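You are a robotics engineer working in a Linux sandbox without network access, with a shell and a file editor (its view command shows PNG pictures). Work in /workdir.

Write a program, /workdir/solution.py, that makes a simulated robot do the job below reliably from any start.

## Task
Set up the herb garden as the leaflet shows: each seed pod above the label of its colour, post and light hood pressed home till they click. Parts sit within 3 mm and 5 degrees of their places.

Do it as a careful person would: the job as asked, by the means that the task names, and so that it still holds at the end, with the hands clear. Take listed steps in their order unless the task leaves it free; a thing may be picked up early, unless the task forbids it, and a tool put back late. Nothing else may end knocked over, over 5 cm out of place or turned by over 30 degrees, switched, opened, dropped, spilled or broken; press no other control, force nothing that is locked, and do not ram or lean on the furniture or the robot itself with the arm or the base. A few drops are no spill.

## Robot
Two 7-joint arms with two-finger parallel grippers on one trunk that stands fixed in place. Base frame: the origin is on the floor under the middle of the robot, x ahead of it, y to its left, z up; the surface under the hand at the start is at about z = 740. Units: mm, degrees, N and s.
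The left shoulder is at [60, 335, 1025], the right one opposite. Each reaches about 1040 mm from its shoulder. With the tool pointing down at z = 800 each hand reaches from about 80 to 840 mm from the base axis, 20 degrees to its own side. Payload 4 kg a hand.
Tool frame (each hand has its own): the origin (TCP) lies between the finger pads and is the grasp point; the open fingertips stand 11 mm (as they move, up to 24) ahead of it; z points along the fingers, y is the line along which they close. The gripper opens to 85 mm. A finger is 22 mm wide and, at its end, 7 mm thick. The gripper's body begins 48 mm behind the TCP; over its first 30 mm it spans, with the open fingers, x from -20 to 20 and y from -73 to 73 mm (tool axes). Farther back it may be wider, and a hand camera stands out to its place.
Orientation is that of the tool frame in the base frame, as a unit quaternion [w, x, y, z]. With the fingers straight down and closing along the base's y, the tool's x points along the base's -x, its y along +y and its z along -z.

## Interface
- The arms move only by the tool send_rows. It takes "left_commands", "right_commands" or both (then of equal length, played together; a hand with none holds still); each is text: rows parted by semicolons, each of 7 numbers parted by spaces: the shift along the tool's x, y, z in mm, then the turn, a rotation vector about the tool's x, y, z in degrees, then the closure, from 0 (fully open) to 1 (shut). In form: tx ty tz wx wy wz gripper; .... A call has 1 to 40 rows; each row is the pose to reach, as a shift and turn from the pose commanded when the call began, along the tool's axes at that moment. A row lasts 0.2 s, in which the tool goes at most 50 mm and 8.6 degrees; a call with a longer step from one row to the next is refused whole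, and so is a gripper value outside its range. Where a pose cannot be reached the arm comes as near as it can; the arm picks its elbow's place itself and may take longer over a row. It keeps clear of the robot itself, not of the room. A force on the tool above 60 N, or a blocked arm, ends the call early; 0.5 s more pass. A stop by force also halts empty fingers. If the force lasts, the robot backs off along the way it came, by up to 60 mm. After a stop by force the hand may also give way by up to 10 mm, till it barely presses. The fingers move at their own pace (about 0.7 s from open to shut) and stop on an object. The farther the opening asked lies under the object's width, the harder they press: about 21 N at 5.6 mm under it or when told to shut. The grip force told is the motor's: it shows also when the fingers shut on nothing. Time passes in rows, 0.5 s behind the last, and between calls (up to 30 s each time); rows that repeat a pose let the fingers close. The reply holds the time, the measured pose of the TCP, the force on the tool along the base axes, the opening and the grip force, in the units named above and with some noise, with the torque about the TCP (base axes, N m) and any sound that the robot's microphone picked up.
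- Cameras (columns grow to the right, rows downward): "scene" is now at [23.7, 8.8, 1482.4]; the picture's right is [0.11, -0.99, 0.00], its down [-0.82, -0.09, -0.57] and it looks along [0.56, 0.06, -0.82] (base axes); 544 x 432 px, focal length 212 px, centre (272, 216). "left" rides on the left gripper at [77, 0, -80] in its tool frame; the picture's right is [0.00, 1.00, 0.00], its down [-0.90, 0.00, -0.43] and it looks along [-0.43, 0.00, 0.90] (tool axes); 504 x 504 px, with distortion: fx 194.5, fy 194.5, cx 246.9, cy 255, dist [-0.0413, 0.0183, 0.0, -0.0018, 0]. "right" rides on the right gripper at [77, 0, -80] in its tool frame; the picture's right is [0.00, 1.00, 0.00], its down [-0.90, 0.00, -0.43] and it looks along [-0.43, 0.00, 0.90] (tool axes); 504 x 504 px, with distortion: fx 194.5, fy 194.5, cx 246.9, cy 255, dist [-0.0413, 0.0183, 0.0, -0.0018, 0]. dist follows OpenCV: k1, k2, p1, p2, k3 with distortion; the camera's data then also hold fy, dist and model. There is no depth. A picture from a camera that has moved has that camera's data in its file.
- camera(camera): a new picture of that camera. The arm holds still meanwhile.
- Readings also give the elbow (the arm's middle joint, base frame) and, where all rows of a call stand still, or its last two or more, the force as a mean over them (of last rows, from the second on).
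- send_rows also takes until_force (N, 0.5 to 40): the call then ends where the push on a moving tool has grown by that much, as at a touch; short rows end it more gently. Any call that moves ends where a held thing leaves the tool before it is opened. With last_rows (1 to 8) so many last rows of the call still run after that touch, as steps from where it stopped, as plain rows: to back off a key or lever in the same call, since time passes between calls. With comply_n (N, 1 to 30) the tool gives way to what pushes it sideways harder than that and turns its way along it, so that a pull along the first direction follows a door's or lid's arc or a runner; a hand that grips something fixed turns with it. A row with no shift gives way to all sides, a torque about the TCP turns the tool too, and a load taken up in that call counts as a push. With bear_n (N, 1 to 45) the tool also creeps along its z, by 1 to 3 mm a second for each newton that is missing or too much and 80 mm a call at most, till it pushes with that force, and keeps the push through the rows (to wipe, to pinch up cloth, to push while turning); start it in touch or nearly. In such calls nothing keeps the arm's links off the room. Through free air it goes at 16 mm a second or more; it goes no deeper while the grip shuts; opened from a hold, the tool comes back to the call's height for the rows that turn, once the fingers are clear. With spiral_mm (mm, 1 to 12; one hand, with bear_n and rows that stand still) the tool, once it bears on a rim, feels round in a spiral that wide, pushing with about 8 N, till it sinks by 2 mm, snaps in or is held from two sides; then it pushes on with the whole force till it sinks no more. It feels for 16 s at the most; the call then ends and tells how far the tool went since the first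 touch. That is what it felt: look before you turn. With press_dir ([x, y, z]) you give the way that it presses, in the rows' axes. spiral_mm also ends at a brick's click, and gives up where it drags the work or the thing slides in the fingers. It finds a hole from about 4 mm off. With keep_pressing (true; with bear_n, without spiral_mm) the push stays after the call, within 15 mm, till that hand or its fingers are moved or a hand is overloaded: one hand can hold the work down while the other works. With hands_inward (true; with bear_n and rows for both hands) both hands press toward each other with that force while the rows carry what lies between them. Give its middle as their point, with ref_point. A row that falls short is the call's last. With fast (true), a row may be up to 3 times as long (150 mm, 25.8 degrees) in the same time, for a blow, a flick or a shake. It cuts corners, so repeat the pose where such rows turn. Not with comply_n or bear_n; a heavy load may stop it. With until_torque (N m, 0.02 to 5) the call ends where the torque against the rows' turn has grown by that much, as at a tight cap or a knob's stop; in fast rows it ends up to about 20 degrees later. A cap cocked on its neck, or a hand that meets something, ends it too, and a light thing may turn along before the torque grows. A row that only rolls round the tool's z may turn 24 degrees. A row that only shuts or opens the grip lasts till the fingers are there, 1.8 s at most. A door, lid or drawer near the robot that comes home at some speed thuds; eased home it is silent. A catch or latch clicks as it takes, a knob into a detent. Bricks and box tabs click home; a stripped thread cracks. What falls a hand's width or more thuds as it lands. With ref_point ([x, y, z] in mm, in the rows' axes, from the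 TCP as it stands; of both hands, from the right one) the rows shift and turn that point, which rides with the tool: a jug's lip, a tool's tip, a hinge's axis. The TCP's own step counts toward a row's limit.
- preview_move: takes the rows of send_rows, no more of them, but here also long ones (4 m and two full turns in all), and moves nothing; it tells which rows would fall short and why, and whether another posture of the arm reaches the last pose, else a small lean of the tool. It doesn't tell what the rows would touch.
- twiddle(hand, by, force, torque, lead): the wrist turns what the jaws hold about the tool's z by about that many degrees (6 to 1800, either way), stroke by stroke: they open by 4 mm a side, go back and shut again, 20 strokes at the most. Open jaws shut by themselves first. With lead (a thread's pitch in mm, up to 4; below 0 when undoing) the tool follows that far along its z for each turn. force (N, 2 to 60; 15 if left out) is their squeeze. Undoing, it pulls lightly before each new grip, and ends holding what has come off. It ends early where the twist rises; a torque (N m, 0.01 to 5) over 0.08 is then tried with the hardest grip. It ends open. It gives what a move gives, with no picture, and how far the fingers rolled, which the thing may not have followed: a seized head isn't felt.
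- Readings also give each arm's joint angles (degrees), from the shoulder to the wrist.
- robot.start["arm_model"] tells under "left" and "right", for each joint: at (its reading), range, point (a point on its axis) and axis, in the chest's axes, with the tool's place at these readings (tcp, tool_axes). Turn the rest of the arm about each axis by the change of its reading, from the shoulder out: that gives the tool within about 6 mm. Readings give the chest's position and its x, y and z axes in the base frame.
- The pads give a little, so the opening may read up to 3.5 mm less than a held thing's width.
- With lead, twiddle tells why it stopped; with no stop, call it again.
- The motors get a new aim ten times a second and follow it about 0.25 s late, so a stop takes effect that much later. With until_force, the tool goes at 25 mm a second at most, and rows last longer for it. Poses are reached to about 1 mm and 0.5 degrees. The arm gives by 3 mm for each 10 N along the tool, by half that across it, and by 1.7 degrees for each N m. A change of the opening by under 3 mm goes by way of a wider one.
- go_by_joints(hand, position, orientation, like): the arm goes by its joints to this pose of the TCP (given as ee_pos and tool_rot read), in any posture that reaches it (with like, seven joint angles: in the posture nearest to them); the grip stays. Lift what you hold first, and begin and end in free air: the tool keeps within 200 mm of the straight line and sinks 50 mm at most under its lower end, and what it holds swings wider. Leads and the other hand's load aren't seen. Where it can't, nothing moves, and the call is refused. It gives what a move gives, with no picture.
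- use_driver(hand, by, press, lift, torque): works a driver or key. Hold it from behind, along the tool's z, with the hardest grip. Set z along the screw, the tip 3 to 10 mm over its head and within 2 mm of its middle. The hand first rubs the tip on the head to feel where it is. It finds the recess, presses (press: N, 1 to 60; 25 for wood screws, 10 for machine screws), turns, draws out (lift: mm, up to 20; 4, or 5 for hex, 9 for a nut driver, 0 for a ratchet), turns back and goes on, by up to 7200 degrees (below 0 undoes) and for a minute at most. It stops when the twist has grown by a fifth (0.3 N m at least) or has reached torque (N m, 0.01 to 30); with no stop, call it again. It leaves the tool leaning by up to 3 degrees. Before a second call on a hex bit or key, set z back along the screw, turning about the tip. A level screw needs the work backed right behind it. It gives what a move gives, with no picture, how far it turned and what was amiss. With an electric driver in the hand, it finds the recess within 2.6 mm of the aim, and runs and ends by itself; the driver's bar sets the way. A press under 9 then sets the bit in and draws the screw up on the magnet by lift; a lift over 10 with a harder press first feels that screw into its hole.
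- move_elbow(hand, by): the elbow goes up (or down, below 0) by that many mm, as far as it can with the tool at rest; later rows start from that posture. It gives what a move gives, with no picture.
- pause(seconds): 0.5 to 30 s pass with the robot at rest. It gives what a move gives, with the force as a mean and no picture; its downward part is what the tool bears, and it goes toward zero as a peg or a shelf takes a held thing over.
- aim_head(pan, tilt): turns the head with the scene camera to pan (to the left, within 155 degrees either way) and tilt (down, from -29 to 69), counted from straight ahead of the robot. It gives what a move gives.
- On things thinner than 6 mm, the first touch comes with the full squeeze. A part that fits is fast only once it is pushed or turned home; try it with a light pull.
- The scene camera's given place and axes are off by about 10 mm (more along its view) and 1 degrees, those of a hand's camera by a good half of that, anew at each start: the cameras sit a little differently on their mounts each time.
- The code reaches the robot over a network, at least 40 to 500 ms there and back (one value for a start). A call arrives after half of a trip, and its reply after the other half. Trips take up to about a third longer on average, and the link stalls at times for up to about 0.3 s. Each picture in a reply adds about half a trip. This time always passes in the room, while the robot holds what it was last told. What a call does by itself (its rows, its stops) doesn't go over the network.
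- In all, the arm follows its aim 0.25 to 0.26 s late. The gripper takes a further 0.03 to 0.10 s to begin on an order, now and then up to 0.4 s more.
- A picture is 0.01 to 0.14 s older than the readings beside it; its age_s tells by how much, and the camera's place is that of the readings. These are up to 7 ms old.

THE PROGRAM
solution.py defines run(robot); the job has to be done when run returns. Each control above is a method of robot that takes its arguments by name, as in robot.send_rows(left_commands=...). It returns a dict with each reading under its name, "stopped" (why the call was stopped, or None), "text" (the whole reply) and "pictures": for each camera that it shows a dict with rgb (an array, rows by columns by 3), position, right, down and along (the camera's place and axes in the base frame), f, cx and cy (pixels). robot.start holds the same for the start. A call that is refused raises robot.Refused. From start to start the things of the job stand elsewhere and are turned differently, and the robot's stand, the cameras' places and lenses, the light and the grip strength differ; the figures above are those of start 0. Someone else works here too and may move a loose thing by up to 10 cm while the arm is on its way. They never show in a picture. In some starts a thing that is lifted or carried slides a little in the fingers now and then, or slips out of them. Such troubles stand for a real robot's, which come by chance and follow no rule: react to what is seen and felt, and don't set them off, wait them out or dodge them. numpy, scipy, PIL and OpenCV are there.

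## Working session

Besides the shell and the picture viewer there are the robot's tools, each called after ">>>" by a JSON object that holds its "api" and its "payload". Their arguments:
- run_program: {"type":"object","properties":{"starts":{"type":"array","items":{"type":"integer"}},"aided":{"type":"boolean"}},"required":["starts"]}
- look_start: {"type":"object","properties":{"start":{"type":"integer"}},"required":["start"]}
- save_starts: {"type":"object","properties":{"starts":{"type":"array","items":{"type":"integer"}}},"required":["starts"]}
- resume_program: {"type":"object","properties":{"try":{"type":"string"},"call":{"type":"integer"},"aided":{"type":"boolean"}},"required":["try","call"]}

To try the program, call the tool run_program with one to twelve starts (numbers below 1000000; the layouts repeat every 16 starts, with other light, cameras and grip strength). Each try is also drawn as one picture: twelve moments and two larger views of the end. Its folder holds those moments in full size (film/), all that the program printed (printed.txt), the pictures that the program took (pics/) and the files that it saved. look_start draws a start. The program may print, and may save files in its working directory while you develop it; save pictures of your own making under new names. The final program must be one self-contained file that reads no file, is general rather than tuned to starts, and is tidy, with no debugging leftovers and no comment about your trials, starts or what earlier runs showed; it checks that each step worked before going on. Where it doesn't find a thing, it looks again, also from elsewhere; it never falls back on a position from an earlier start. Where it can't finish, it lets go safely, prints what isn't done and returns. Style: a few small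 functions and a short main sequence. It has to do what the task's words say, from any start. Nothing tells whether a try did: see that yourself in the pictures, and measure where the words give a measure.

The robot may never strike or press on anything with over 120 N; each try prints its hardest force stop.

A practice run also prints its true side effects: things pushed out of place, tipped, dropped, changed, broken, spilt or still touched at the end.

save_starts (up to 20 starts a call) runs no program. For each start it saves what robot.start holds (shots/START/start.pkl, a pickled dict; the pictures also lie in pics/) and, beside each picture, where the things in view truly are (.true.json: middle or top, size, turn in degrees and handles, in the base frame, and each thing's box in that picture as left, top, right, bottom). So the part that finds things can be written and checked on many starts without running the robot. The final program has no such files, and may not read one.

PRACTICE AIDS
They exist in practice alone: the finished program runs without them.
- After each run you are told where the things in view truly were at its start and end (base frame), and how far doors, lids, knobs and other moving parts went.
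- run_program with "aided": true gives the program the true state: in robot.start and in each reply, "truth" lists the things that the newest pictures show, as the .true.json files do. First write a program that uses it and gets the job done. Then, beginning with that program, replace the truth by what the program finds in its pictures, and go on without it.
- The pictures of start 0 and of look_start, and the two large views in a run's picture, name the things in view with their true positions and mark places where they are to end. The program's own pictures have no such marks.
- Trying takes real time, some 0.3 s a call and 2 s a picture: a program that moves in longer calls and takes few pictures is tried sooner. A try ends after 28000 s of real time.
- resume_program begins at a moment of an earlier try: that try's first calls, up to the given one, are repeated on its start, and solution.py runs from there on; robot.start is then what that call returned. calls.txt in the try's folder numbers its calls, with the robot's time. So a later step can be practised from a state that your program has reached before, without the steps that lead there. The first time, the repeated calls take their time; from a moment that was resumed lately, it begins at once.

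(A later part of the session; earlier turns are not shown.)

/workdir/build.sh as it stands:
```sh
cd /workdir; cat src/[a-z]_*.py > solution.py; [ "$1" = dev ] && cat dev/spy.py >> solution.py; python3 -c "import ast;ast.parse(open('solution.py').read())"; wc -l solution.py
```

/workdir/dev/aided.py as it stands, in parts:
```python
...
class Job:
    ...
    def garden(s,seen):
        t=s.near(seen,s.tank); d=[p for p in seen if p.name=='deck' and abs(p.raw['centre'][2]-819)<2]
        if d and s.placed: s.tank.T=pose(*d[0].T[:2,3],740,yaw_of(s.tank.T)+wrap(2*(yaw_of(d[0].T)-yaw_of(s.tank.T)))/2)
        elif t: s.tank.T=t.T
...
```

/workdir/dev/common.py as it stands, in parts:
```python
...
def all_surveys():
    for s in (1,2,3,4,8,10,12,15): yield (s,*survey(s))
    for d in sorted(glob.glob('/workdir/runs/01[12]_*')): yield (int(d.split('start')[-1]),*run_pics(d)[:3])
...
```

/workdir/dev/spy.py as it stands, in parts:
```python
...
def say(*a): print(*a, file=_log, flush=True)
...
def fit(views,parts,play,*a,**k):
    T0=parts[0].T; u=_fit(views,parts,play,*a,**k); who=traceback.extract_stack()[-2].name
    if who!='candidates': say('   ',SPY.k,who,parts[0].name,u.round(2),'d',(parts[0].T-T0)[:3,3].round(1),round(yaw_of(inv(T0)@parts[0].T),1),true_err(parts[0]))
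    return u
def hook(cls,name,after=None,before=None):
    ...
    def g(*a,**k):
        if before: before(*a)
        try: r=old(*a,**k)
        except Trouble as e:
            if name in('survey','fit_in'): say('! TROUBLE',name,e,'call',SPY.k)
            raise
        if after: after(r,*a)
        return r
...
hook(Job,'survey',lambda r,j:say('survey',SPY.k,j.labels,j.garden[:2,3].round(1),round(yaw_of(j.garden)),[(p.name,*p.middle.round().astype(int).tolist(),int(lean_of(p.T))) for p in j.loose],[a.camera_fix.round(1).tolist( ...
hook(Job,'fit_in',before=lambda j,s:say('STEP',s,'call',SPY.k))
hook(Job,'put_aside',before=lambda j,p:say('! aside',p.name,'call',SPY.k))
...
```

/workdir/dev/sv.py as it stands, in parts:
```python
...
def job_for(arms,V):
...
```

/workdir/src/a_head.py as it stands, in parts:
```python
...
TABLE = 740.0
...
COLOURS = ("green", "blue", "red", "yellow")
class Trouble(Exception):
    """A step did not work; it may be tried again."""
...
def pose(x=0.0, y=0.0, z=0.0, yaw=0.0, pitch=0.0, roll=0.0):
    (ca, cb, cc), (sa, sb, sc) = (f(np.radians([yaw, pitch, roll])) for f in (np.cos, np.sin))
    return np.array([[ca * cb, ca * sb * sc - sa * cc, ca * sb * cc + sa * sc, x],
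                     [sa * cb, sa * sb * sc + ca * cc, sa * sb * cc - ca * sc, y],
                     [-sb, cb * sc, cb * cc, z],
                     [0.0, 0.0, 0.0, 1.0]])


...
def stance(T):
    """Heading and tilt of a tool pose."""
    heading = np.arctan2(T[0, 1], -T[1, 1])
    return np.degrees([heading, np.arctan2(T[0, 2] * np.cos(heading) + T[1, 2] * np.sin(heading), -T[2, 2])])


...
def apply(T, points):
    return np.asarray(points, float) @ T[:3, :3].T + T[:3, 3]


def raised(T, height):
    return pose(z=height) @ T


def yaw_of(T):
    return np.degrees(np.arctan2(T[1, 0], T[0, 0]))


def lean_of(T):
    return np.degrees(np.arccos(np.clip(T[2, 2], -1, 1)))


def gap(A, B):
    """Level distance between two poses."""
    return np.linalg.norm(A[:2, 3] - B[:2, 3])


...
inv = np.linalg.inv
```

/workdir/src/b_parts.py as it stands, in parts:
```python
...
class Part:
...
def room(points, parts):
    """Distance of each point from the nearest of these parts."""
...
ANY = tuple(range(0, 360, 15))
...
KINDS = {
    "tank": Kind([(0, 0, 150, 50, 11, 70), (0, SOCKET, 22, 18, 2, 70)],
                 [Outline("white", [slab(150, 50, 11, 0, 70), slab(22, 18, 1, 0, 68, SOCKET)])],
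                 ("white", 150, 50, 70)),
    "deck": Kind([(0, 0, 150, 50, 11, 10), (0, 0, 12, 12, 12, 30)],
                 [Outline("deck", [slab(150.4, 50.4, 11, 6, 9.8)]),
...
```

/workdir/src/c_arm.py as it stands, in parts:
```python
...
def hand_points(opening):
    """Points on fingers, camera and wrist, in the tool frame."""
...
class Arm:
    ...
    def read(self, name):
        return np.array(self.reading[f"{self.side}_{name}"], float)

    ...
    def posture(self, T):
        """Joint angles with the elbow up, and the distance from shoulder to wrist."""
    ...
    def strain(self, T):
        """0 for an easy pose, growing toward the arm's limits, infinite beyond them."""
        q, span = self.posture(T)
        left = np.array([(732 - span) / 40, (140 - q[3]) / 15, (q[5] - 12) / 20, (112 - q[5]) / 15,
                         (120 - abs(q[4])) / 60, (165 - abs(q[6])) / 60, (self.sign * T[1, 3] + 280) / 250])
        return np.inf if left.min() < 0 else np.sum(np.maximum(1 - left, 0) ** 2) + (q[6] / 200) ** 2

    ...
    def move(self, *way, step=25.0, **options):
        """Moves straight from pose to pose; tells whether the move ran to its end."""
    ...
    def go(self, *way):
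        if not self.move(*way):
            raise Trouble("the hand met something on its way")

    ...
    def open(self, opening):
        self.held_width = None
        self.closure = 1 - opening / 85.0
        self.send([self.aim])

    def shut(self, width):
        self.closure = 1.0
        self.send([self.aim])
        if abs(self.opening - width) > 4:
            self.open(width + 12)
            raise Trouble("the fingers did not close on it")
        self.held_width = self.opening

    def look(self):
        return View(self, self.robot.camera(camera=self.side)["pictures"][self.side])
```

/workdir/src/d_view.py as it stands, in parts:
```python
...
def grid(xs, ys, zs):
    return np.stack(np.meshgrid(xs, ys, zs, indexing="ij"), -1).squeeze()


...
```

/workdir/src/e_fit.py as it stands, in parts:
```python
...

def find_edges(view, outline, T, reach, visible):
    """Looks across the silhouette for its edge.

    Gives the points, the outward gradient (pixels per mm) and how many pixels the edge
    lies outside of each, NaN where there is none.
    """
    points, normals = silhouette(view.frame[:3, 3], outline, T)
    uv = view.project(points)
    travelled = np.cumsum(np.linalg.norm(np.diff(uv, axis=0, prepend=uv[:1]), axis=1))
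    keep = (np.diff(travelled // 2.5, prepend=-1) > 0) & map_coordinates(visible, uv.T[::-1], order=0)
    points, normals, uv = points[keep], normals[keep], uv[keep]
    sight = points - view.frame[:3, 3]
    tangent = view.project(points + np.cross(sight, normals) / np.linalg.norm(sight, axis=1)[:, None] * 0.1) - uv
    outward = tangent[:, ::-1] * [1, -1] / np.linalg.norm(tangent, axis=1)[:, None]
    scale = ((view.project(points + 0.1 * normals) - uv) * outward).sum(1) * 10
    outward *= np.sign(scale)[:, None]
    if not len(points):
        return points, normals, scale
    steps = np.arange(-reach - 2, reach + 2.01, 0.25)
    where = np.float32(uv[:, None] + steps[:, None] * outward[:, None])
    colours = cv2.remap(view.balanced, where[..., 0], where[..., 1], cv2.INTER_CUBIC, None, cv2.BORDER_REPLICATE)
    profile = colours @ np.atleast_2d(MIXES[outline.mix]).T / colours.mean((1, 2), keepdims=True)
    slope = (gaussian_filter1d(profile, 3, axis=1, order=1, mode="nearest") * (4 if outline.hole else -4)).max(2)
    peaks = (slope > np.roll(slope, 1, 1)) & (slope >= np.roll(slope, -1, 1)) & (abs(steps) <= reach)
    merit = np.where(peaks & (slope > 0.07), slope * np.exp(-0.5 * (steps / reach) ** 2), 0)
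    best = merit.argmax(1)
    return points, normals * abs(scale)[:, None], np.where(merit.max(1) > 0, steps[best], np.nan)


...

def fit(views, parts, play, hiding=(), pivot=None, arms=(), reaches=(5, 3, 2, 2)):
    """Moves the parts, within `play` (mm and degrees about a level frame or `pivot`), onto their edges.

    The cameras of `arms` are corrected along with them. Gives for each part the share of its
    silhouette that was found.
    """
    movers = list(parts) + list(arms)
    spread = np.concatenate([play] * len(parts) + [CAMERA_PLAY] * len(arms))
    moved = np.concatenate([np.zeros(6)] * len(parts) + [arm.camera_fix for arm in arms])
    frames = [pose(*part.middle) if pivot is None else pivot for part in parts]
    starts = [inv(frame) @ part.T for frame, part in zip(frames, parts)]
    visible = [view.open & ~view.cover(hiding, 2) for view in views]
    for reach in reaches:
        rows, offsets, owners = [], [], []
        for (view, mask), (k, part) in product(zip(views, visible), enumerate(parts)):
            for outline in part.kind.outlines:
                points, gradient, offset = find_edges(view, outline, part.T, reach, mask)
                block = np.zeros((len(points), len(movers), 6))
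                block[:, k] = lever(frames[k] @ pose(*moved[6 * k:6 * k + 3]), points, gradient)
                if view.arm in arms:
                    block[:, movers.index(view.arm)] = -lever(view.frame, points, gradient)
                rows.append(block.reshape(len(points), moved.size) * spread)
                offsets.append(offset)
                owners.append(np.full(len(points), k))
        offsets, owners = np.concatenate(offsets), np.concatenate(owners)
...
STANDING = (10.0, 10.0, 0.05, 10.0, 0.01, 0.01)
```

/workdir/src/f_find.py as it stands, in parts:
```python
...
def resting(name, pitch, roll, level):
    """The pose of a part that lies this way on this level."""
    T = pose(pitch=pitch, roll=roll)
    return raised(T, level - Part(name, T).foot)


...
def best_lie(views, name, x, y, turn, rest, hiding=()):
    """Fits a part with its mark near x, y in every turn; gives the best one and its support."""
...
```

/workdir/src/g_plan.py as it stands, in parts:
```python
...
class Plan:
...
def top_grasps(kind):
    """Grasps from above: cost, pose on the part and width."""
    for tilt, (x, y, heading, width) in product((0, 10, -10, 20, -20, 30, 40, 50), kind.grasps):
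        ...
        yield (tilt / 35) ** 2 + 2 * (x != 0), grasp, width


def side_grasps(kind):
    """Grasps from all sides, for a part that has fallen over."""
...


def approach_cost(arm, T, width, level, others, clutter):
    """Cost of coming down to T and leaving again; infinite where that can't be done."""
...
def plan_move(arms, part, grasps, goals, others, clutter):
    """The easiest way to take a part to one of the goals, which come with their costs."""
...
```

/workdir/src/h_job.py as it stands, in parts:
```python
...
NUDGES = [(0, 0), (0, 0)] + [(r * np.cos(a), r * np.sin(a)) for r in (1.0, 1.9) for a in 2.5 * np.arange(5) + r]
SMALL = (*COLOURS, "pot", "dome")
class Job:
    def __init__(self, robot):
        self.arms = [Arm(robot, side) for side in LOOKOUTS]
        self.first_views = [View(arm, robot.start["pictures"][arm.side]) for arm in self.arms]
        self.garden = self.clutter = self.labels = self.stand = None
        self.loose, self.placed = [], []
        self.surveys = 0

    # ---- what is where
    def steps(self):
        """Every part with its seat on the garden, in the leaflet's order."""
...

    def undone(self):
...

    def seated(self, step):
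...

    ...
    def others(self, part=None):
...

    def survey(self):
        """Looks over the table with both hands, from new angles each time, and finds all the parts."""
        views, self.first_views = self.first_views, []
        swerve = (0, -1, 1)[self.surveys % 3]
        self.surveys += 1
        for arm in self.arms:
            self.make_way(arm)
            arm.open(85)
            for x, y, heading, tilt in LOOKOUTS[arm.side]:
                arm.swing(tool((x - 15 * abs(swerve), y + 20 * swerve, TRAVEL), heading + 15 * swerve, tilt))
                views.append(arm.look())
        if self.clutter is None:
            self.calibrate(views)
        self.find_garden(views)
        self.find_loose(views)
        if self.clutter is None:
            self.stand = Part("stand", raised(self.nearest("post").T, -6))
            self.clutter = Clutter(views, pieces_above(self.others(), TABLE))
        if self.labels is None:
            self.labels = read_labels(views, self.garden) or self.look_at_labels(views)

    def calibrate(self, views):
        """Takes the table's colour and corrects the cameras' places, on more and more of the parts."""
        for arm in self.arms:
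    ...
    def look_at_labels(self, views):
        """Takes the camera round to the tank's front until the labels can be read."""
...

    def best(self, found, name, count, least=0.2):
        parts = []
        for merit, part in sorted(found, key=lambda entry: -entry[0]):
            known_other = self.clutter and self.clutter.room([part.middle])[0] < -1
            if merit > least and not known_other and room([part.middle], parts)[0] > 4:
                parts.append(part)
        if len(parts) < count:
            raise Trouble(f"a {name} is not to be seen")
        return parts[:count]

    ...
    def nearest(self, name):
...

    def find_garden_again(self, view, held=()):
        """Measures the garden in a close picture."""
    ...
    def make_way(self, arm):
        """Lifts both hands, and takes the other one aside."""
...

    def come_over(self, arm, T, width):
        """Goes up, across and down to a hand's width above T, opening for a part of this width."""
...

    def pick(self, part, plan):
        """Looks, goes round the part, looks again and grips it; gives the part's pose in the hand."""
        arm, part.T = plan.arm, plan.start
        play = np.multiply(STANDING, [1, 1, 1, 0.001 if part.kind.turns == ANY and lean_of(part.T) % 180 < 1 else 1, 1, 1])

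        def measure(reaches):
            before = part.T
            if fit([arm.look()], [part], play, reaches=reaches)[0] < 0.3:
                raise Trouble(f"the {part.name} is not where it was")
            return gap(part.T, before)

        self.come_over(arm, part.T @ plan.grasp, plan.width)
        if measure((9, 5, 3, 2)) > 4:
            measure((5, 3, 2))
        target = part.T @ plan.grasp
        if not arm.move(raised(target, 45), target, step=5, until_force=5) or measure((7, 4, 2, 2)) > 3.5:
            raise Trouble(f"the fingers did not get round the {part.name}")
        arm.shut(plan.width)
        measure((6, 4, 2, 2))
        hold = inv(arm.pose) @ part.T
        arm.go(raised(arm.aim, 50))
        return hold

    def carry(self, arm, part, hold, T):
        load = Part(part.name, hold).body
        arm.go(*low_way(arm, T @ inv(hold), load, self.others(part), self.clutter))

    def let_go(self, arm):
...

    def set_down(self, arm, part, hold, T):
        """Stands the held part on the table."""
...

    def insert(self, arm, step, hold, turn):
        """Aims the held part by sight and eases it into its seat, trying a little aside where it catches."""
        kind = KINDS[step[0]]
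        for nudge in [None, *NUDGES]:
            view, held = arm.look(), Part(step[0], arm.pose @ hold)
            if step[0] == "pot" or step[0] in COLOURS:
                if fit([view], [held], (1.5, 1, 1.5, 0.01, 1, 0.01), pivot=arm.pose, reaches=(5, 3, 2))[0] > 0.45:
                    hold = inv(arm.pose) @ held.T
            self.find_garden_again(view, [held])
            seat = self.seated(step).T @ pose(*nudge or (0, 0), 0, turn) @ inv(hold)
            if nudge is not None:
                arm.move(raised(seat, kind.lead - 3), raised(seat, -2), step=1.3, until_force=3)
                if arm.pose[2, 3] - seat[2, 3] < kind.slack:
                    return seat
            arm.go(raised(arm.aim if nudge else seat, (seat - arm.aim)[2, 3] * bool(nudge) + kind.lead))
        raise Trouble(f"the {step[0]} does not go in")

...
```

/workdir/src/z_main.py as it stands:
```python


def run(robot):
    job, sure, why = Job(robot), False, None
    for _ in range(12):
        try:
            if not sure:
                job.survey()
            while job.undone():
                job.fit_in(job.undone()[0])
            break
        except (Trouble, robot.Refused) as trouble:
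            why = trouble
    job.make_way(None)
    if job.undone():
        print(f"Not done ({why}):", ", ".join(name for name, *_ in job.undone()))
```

View /workdir/dev/a.png

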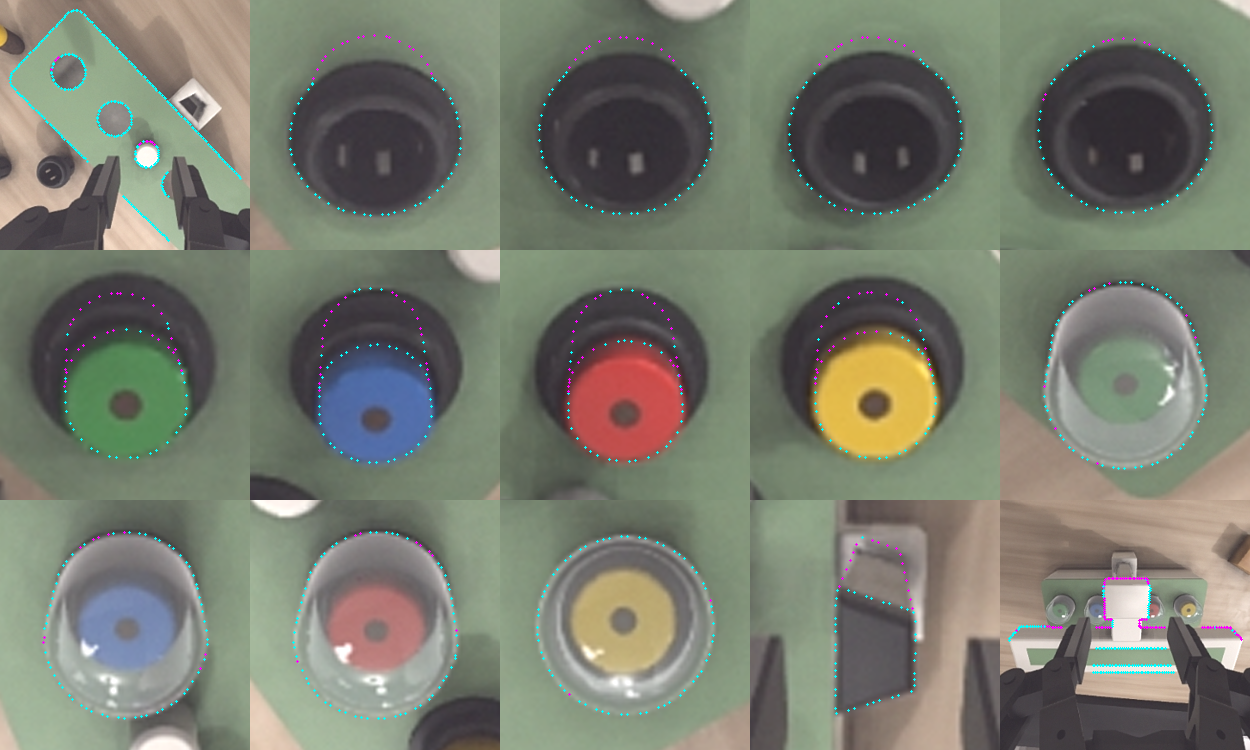

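```bash
cd /workdir && python3 - <<'EOF'
p='src/e_fit.py'; s=open(p).read()
s=s.replace("def find_edges(view, outline, T, reach, visible):","def find_edges(view, outline, T, reach, visible, floor=0):")
s=s.replace("    points, normals, uv = points[keep]","    keep &= points[:, 2] > floor\n    points, normals, uv = points[keep]")
s=s.replace("reaches=(5, 3, 2, 2)):","reaches=(6, 4, 2, 2), floor=0):").replace("part.T, reach, mask)","part.T, reach, mask, floor)")
open(p,'w').write(s)
p='src/h_job.py'; s=open(p).read()
s=s.replace("        self.surveys = 0\n","        self.surveys, self.doubt = 0, \"nothing has been looked at\"\n")
s=s.replace("self.look_at_labels(views)\n\n    def calibrate","self.look_at_labels(views)\n        self.doubt = None\n\n    def calibrate")
s=s.replace("def best(self, found, name, count, least=0.2)","def best(self, found, name, count, least=0.18)")
a=s.index("    def pick(self"); b=s.index("    def carry(self")
s=s[:a]+'''    def is_as_thought(self, part, view):
        """Tries the other ways a part may lie against a close picture, and keeps the best."""
        if part.name in ("deck", "hood"):
            return True
        lies = [(0, 0), *part.kind.falls * (self.surveys > 1)]
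        x, y, _ = apply(part.T, [0, 0, part.kind.mark[3]])
        support, rival = max((best_lie([view], part.name, x, y, 0, resting(part.name, *lie, part.foot))
                              for lie in lies), key=lambda entry: entry[0])
        if support < max(fit([view], [part], play_of(part))[0] + 0.1, 0.55):
            return True
        part.T = rival.T
        return False

    def pick(self, part, plan):
        """Looks, goes round the part, looks again and grips it; gives its pose in the hand.

        Gives None where the first look shows that it needs another plan.
        """
        def measure(view, reaches=(7, 4, 2, 2)):
            before = part.T
            if fit([view], [part], play_of(part), reaches=reaches)[0] < 0.35:
                raise Trouble(f"the {part.name} is not where it was")
            return gap(part.T, before)

        arm, part.T = plan.arm, plan.start
        self.come_over(arm, part.T @ plan.grasp, plan.width)
        view = arm.look()
        if not self.is_as_thought(part, view) or measure(view, (9, 5, 3, 2)) > 8:
            return None
        target = part.T @ plan.grasp
        if not arm.move(raised(target, 45), target, step=5, until_force=5) or measure(arm.look()) > 3.5:
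            raise Trouble(f"the fingers did not get round the {part.name}")
        arm.shut(plan.width)
        measure(arm.look())
        hold = inv(arm.pose) @ part.T
        arm.go(raised(arm.aim, 50))
        return hold

'''+s[b:]
a=s.index("    def insert(self")
s=s[:a]+'''    def aim_at(self, arm, step, hold, turn):
        """Measures the garden and the held part anew; gives the hand's pose with the part seated."""
        view, held = arm.look(), Part(step[0], arm.pose @ hold)
        if held.name in SMALL:
            slid = Part(held.name, held.T)
            if fit([view], [slid], (1.0, 0.5, 1.5, 0.01, 1, 0.01), pivot=arm.pose, reaches=(5, 3, 2))[0] > 0.55:
                held = slid
        self.find_garden_again(view, [held])
        return self.seated(step).T @ pose(yaw=turn) @ inv(held.T) @ arm.pose

    def insert(self, arm, step, hold, turn):
        """Eases the held part into its seat, trying a little aside where it catches."""
        kind = KINDS[step[0]]
        arm.go(raised(self.aim_at(arm, step, hold, turn), kind.lead))
        for nudge in NUDGES:
            seat = pose(*nudge) @ self.aim_at(arm, step, hold, turn)
            arm.move(raised(seat, kind.lead - 3), raised(seat, -2), step=1.3, until_force=3)
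            short = arm.pose[2, 3] - seat[2, 3]
            if short < kind.slack:
                return seat
            arm.go(raised(arm.aim, max(kind.lead - short, 3)))
        raise Trouble(f"the {step[0]} does not go in")

    def press_home(self, arm, seat):
        for force in (30, 40):
            arm.move(raised(arm.aim, (seat - arm.aim)[2, 3] - 15), step=2.5, until_force=force)
            if "snap" in arm.reading["text"] or "click" in arm.reading["text"]:
                return
            arm.move(raised(arm.pose, 0.5))
        if arm.pose[2, 3] - seat[2, 3] > 1.5:
            raise Trouble("it does not click home")

    def shows_seated(self, arm, step):
        """Whether the part of this step is seen to sit in its place, from here or from a little higher."""
        for height in (0, 25):
            arm.go(raised(arm.aim, height)) if height else None
            view, part = arm.look(), self.seated(step)
            if self.placed:
                self.find_garden_again(view, [part])
            part = self.seated(step)
            support = fit([view], [part], (2, 2, 2, 1, 2, 2), floor=TABLE + (86 if part.name in COLOURS else 68))[0]
            off = np.linalg.norm(part.middle - self.seated(step).middle)
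            if support > (0.4 if part.name in ("post", "hood") else 0.62) and off < 5:
                return True
        return False

    def put_aside(self, part):
        """Takes a part to a free spot, standing it up or at least turning it so that it can be."""
        spots = grid(np.arange(440, 681, 20), np.arange(-300, 421, 20), [TABLE + 20]).reshape(-1, 3)
        free = np.minimum(room(spots, self.others(part)), self.clutter.room(spots)) - abs(spots[:, 0] - 560) / 20
        spots = [spots[np.where(side * spots[:, 1] > 0, free, -99).argmax()] for side in (1, -1)]
        goals = [(0, pose(x, y, TABLE, yaw)) for x, y, _ in spots for yaw in ANY]
        upright = lean_of(part.T) < 20
        if not upright:
            goals += [(6, pose(x, y, 0, 180) @ resting(part.name, *part.kind.falls[0], TABLE)) for x, y, _ in spots]
        grasps = top_grasps(part.kind) if upright else side_grasps(part.kind)
        plan = plan_move(self.arms, part, grasps, goals, self.others(part), self.clutter)
        if plan.arm is None:
            raise Trouble(f"the {part.name} can't be gripped where it is")
        if (hold := self.pick(part, plan)) is not None:
            self.set_down(plan.arm, part, hold, plan.goal)

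    def fit_in(self, part, step, plan):
        """Takes a part to its seat. Where it can't be seated it goes back on the table."""
        arm, hold = plan.arm, self.pick(part, plan)
        if hold is None:
            return
        try:
            self.carry(arm, part, hold, raised(plan.goal, part.kind.lead + 25))
            seat = self.insert(arm, step, hold, yaw_of(inv(self.garden) @ plan.goal))
            if part.name in ("post", "hood"):
                self.press_home(arm, seat)
            self.let_go(arm)
        except Trouble:
            if arm.held_width:
                arm.move(raised(arm.aim, 30))
                self.set_down(arm, part, hold, part.T)
                raise
            self.come_over(arm, raised(plan.goal @ plan.grasp, 10), plan.width)
        if not self.shows_seated(arm, step):
            raise Trouble(f"the {part.name} is not in its place")
        self.loose.remove(part)
        self.placed.append(step)

    def advance(self):
        """Does the next step of the leaflet, or what has to come before it."""
        if self.doubt:
            self.survey()
        step = self.undone()[0]
        part, plan = self.nearest(step[0]), Plan(np.inf)
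        if lean_of(part.T) < 20:
            goals = [(0, self.seated(step).T @ pose(yaw=turn)) for turn in part.kind.turns]
            plan = plan_move(self.arms, part, top_grasps(part.kind), goals, self.others(part), self.clutter)
        if plan.arm:
            self.fit_in(part, step, plan)
        else:
            self.put_aside(part)
'''
open(p,'w').write(s)
p='src/e_fit.py'; s=open(p).read()
s+='''

def play_of(part):
    """How a part on the table may have moved; a round one that stands has no turn to find."""
    return (10.0, 10.0, 0.05, 0.01, 0.01, 0.01) if part.kind.turns == ANY and abs(part.T[2, 2]) > 0.99 else STANDING
'''
open(p,'w').write(s)
open('src/z_main.py','w').write('''

def run(robot):
    job = Job(robot)
    for _ in range(len(job.steps()) + 15):
        try:
            if job.undone():
                job.advance()
        except (Trouble, robot.Refused) as trouble:
            job.doubt = trouble
    job.make_way(None)
    if job.undone():
        print(f"Not done ({job.doubt}):", ", ".join(name for name, *_ in job.undone()))
''')
p='dev/spy.py'; s=open(p).read()
s=s.replace("if name in('survey','fit_in')","if name=='advance'").replace("if who!='candidates'","if who!='best_lie'")
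s=s.replace("hook(Job,'fit_in',before=lambda j,s:say('STEP',s,'call',SPY.k))","hook(Job,'advance',before=lambda j:say('STEP',j.undone()[0],'call',SPY.k))")
open(p,'w').write(s)
EOF
sh build.sh dev; cd dev; cat > t21.py <<'EOF'
from sv import *
for s,arms,V,tr in all_surveys():
    if s!=3: continue
    j=job_for(arms,V); p=j.nearest('hood'); j.placed=j.steps()[:-1]; j.loose=[p]; print(p.T[:2,3],yaw_of(p.T),j.garden[:2,3],yaw_of(j.garden))
    for c,G,w in top_grasps(p.kind):
        for a in j.arms:
            T=p.T@G; Q=j.seated(j.undone()[0]).T@G
            print(a.side,stance(T),approach_cost(a,T,w,740,j.others(p),j.clutter),round(a.strain(T),1),a.posture(T)[0],j.clutter.room(apply(T,hand_points(w+12))).min().round(),'|',stance(Q),approach_cost(a,Q,w,740,[],j.clutter),a.posture(Q)[0]) if a.side=='left' else 0
EOF
python3 t21.py
```

```text
1110 solution.py
[784.9 519. ] -22.65369531592079 [418.5 125.3] 5.688828625740365
left [67.3 -0. ] inf inf [-18.2  84.5   0.    4.3  -0.   91.2 -49.2] -6.0 | [95.7 -0. ] 0.3907524394397177 [  22.    15.8    0.   106.9    0.    57.3 -117.7]
left [-112.7    0. ] inf inf [-18.2  84.5   0.    4.3  -0.   91.2 130.8] 50.0 | [-84.3  -0. ] 0.0971244308485559 [ 22.   15.8   0.  106.9  -0.   57.3  62.3]
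left [67.3 10. ] inf inf [-15.   84.7   0.    4.3   7.9  85.  -52.7] 12.0 | [95.7 10. ] 0.5778380611670371 [  29.    19.7    0.   102.3    9.1   64.1 -129.1]
left [-112.7   10. ] inf inf [-21.1  85.    0.    4.3  -7.3  97.6 133.2] -7.0 | [-84.3  10. ] 0.14966267020582857 [ 14.   13.5   0.  111.2 -11.9  52.4  77.4]
left [ 67.3 -10. ] inf inf [-21.1  85.    0.    4.3  -7.3  97.6 -46.8] -14.0 | [ 95.7 -10. ] 0.27667407779825737 [  14.    13.5    0.   111.2  -11.9   52.4 -102.6]
left [-112.7  -10. ] inf inf [-15.   84.7   0.    4.3   7.9  85.  127.3] 60.0 | [-84.3 -10. ] 0.06924963674801504 [ 29.   19.7   0.  102.3   9.1  64.1  50.9]
left [67.3 20. ] inf 0.7 [-11.6  78.7   0.   20.6  17.5  70.  -60.3] 27.0 | [95.7 20. ] 0.7613245457135581 [  34.8   24.6    0.    97.5   15.9   71.8 -137.3]
left [-112.7   20. ] inf inf [-23.7  86.1   0.    4.3 -14.1 104.  134.7] -18.0 | [-84.3  20. ] 0.22650737485559158 [  5.4  13.1   0.  115.1 -25.7  50.7  95.2]
left [ 67.3 -20. ] inf inf [-23.7  86.1   0.    4.3 -14.1 104.  -45.3] -19.0 | [ 95.7 -20. ] 0.2049258593900422 [  5.4  13.1   0.  115.1 -25.7  50.7 -84.8]
left [-112.7  -20. ] inf 1.1 [-11.6  78.7   0.   20.6  17.5  70.  119.7] 66.0 | [-84.3 -20. ] 0.051744217349743174 [34.8 24.6  0.  97.5 15.9 71.8 42.7]
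left [67.3 30. ] inf 0.1 [ -8.1  73.1   0.   38.2  31.1  56.4 -74. ] 45.0 | [95.7 30. ] 0.9151253929355532 [  39.5   30.4    0.    92.7   21.    79.9 -143.1]
left [-112.7   30. ] inf inf [-26.   87.7   0.    4.3 -20.6 110.2 135.2] -17.0 | [-84.3  30. ] 0.34113902894791964 [ -3.2  14.8   0.  118.5 -39.   52.5 113.4]
left [67.3 40. ] inf 0.2 [ -4.7  71.9   0.   47.8  47.7  50.5 -90.9] 61.0 | [95.7 40. ] 1.0342676609097883 [  43.1   36.6    0.    87.9   25.1   87.9 -147.1]
left [-112.7   40. ] inf inf [-27.8  89.7   0.    4.3 -27.1 116.2 134.9] -18.0 | [-84.3  40. ] 0.591403758337824 [-11.   18.6   0.  121.1 -49.8  57.  129.8]
left [67.3 50. ] inf 0.3 [  -1.6   73.1    0.    53.2   64.7   50.6 -108.2] 46.0 | [95.7 50. ] 1.1751995492943665 [  45.9   43.2    0.    83.4   28.6   95.7 -149.9]
left [-112.7   50. ] inf inf [-29.3  92.    0.    4.3 -33.8 122.  133.8] -22.0 | [-84.3  50. ] 0.9258209079444766 [-17.7  24.3   0.  122.9 -57.3  63.  143.5]
```

>>> {"api": "run_program", "payload": {"starts": [48,53,50,60], "aided": true}}

```text
start 48: the program ran to its end; ended at 638 s after 321 calls; force stops 0; side effects: none; picture: runs/013_start48/film.png
truly, at the start (base frame, mm): herb garden tank middle [566.0, 18.0, 775.0], turned -83.0 degrees; planting deck middle [723.0, 0.0, 755.0], turned -90.0 degrees; net pot middle [606.0, 248.0, 759.0], turned 130.0 degrees; green seed pod middle [716.0, 293.0, 763.0], turned -85.0 degrees; sprouting dome middle [366.0, -112.0, 758.0], turned 14.0 degrees; net pot middle [358.0, 116.0, 759.0], turned 19.0 degrees; blue seed pod middle [757.0, 237.0, 763.0], turned -105.0 degrees; sprouting dome middle [594.0, -346.0, 758.0], turned -40.0 degrees; net pot middle [411.0, 230.0, 759.0], turned -99.0 degrees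; red seed pod middle [661.0, 321.0, 763.0], turned 111.0 degrees; sprouting dome middle [445.0, -265.0, 758.0], turned 16.0 degrees; net pot middle [432.0, 62.0, 759.0], turned -163.0 degrees; yellow seed pod middle [486.0, 230.0, 763.0], turned -112.0 degrees; sprouting dome middle [818.0, -247.0, 758.0], turned -49.0 degrees; lamp post middle [662.0, -238.0, 831.0], turned -112.0 degrees; grow light hood middle [623.0, 449.0, 752.0], turned 16.0 degrees
truly, at the end (base frame, mm): herb garden tank middle [566.0, 18.0, 775.0], turned -83.0 degrees; planting deck middle [548.0, 17.0, 819.0], turned -83.0 degrees; net pot middle [553.0, -29.0, 806.0], turned 113.0 degrees; green seed pod middle [535.0, 127.0, 814.0], turned -109.0 degrees; sprouting dome middle [535.0, 128.0, 836.0], turned 19.0 degrees; net pot middle [543.0, 63.0, 806.0], turned 8.0 degrees; blue seed pod middle [543.0, 63.0, 814.0], turned -158.0 degrees; sprouting dome middle [554.0, -30.0, 836.0], turned -4.0 degrees; net pot middle [561.0, -94.0, 806.0], turned -106.0 degrees; red seed pod middle [553.0, -28.0, 814.0], turned 93.0 degrees; sprouting dome middle [543.0, 63.0, 836.0], turned 39.0 degrees; net pot middle [535.0, 127.0, 806.0], turned 179.0 degrees; yellow seed pod middle [562.0, -94.0, 814.0], turned -88.0 degrees; sprouting dome middle [561.0, -95.0, 836.0], turned 6.0 degrees; lamp post middle [616.0, 24.0, 855.0], turned -84.0 degrees; grow light hood middle [579.0, 20.0, 936.0], turned -83.0 degrees

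start 53: the program ran to its end; ended at 1830 s after 914 calls; force stops 0; side effects: none; picture: runs/013_start53/film.png
truly, at the start (base frame, mm): herb garden tank middle [573.0, -5.0, 775.0], turned -89.0 degrees; planting deck middle [723.0, 0.0, 755.0], turned -90.0 degrees; net pot middle [444.0, 106.0, 759.0], turned 19.0 degrees; green seed pod middle [543.0, 222.0, 763.0], turned 124.0 degrees; sprouting dome middle [408.0, -158.0, 758.0], turned -111.0 degrees; net pot middle [365.0, 208.0, 759.0], turned -3.0 degrees; blue seed pod middle [657.0, 213.0, 763.0], turned -52.0 degrees; sprouting dome middle [798.0, -353.0, 758.0], turned -33.0 degrees; net pot middle [418.0, 35.0, 759.0], turned 61.0 degrees; red seed pod middle [841.0, 251.0, 763.0], turned 109.0 degrees; sprouting dome middle [396.0, -33.0, 758.0], turned -13.0 degrees; net pot middle [719.0, 287.0, 759.0], turned -94.0 degrees; yellow seed pod middle [740.0, 193.0, 763.0], turned 174.0 degrees; sprouting dome middle [467.0, -253.0, 758.0], turned 50.0 degrees; lamp post middle [693.0, -227.0, 831.0], turned -109.0 degrees; grow light hood middle [682.0, 479.0, 752.0], turned 29.0 degrees
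truly, at the end (base frame, mm): herb garden tank middle [573.0, -6.0, 775.0], turned -89.0 degrees; planting deck middle [556.0, -7.0, 819.0], turned -89.0 degrees; sprouting dome middle [554.0, 40.0, 836.0], turned -96.0 degrees; net pot middle [556.0, -54.0, 806.0], turned 0.0 degrees; blue seed pod middle [554.0, 40.0, 814.0], turned -78.0 degrees; sprouting dome middle [557.0, -118.0, 836.0], turned 42.0 degrees; net pot middle [554.0, 105.0, 806.0], turned 75.0 degrees; red seed pod middle [556.0, -55.0, 814.0], turned 49.0 degrees; sprouting dome middle [553.0, 105.0, 836.0], turned -24.0 degrees; net pot middle [557.0, -119.0, 806.0], turned -123.0 degrees; sprouting dome middle [556.0, -54.0, 836.0], turned 66.0 degrees; lamp post middle [623.0, -5.0, 855.0], turned -91.0 degrees; grow light hood middle [678.0, 473.0, 752.0], turned 29.0 degrees; pan support middle [568.0, -485.0, 765.0], turned 80.0 degrees; large burner crown middle [533.0, -615.0, 750.0], turned -55.0 degrees
Not done (the garden is not where it was): hood

start 50: the program ran to its end; ended at 2224 s after 1065 calls; force stops 0; side effects: none; picture: runs/013_start50/film.png
truly, at the start (base frame, mm): herb garden tank middle [403.0, -12.0, 775.0], turned -20.0 degrees; planting deck middle [723.0, 0.0, 755.0], turned -90.0 degrees; net pot middle [562.0, 155.0, 759.0], turned -65.0 degrees; green seed pod middle [622.0, 206.0, 763.0], turned -109.0 degrees; sprouting dome middle [719.0, -355.0, 758.0], turned 119.0 degrees; net pot middle [777.0, 295.0, 759.0], turned 70.0 degrees; blue seed pod middle [699.0, 212.0, 763.0], turned 135.0 degrees; sprouting dome middle [518.0, -172.0, 758.0], turned 11.0 degrees; net pot middle [415.0, 146.0, 759.0], turned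 -177.0 degrees; red seed pod middle [696.0, 267.0, 763.0], turned 74.0 degrees; sprouting dome middle [482.0, -287.0, 758.0], turned -50.0 degrees; net pot middle [579.0, 277.0, 759.0], turned -62.0 degrees; yellow seed pod middle [362.0, 266.0, 763.0], turned -53.0 degrees; sprouting dome middle [601.0, -300.0, 758.0], turned -72.0 degrees; lamp post middle [695.0, -203.0, 831.0], turned -97.0 degrees; grow light hood middle [562.0, 496.0, 752.0], turned 37.0 degrees
truly, at the end (base frame, mm): herb garden tank middle [402.0, -12.0, 775.0], turned -20.0 degrees; planting deck middle [396.0, -30.0, 819.0], turned -20.0 degrees; net pot middle [351.0, -13.0, 806.0], turned -85.0 degrees; green seed pod middle [290.0, 10.0, 814.0], turned -115.0 degrees; sprouting dome middle [500.0, -68.0, 836.0], turned 144.0 degrees; net pot middle [500.0, -68.0, 806.0], turned 66.0 degrees; blue seed pod middle [351.0, -13.0, 814.0], turned 147.0 degrees; sprouting dome middle [291.0, 9.0, 836.0], turned 66.0 degrees; net pot middle [291.0, 9.0, 806.0], turned -172.0 degrees; red seed pod middle [440.0, -45.0, 814.0], turned 55.0 degrees; sprouting dome middle [351.0, -13.0, 836.0], turned -55.0 degrees; net pot middle [440.0, -46.0, 806.0], turned -81.0 degrees; sprouting dome middle [440.0, -46.0, 836.0], turned -65.0 degrees; lamp post middle [419.0, 34.0, 855.0], turned -20.0 degrees; grow light hood middle [406.0, -1.0, 936.0], turned -20.0 degrees; pan support middle [568.0, -485.0, 765.0], turned 80.0 degrees

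start 60: the program ran to its end; ended at 1893 s after 862 calls; force stops 0; side effects: none; picture: runs/013_start60/film.png
truly, at the start (base frame, mm): herb garden tank middle [628.0, 36.0, 775.0], turned -87.0 degrees; planting deck middle [773.0, 50.0, 755.0], turned -90.0 degrees; net pot middle [437.0, 200.0, 759.0], turned -167.0 degrees; green seed pod middle [569.0, 350.0, 763.0], turned -176.0 degrees; sprouting dome middle [563.0, -187.0, 758.0], turned 24.0 degrees; net pot middle [503.0, 288.0, 759.0], turned 33.0 degrees; blue seed pod middle [742.0, 236.0, 763.0], turned 13.0 degrees; sprouting dome middle [409.0, -217.0, 758.0], turned 62.0 degrees; net pot middle [622.0, 246.0, 759.0], turned 81.0 degrees; red seed pod middle [496.0, 181.0, 763.0], turned -145.0 degrees; sprouting dome middle [467.0, 117.0, 758.0], turned 106.0 degrees; net pot middle [684.0, 250.0, 759.0], turned 94.0 degrees; yellow seed pod middle [792.0, 439.0, 763.0], turned 179.0 degrees; sprouting dome middle [483.0, 9.0, 758.0], turned -25.0 degrees; lamp post middle [777.0, -192.0, 831.0], turned -91.0 degrees; grow light hood middle [517.0, 518.0, 752.0], turned 6.0 degrees
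truly, at the end (base frame, mm): herb garden tank middle [629.0, 36.0, 775.0], turned -87.0 degrees; planting deck middle [612.0, 34.0, 819.0], turned -87.0 degrees; sprouting dome middle [614.0, -13.0, 836.0], turned 43.0 degrees; net pot middle [617.0, -78.0, 806.0], turned 32.0 degrees; sprouting dome middle [617.0, -77.0, 836.0], turned 80.0 degrees; red seed pod middle [615.0, -13.0, 814.0], turned -139.0 degrees; sprouting dome middle [609.0, 82.0, 836.0], turned 94.0 degrees; sprouting dome middle [607.0, 146.0, 836.0], turned -37.0 degrees; lamp post middle [679.0, 38.0, 855.0], turned -87.0 degrees; grow light hood middle [535.0, 521.0, 752.0], turned 4.0 degrees; pan support middle [618.0, -435.0, 765.0], turned 80.0 degrees; large burner crown middle [583.0, -565.0, 750.0], turned -55.0 degrees
Not done (the garden is not where it was): hood
```

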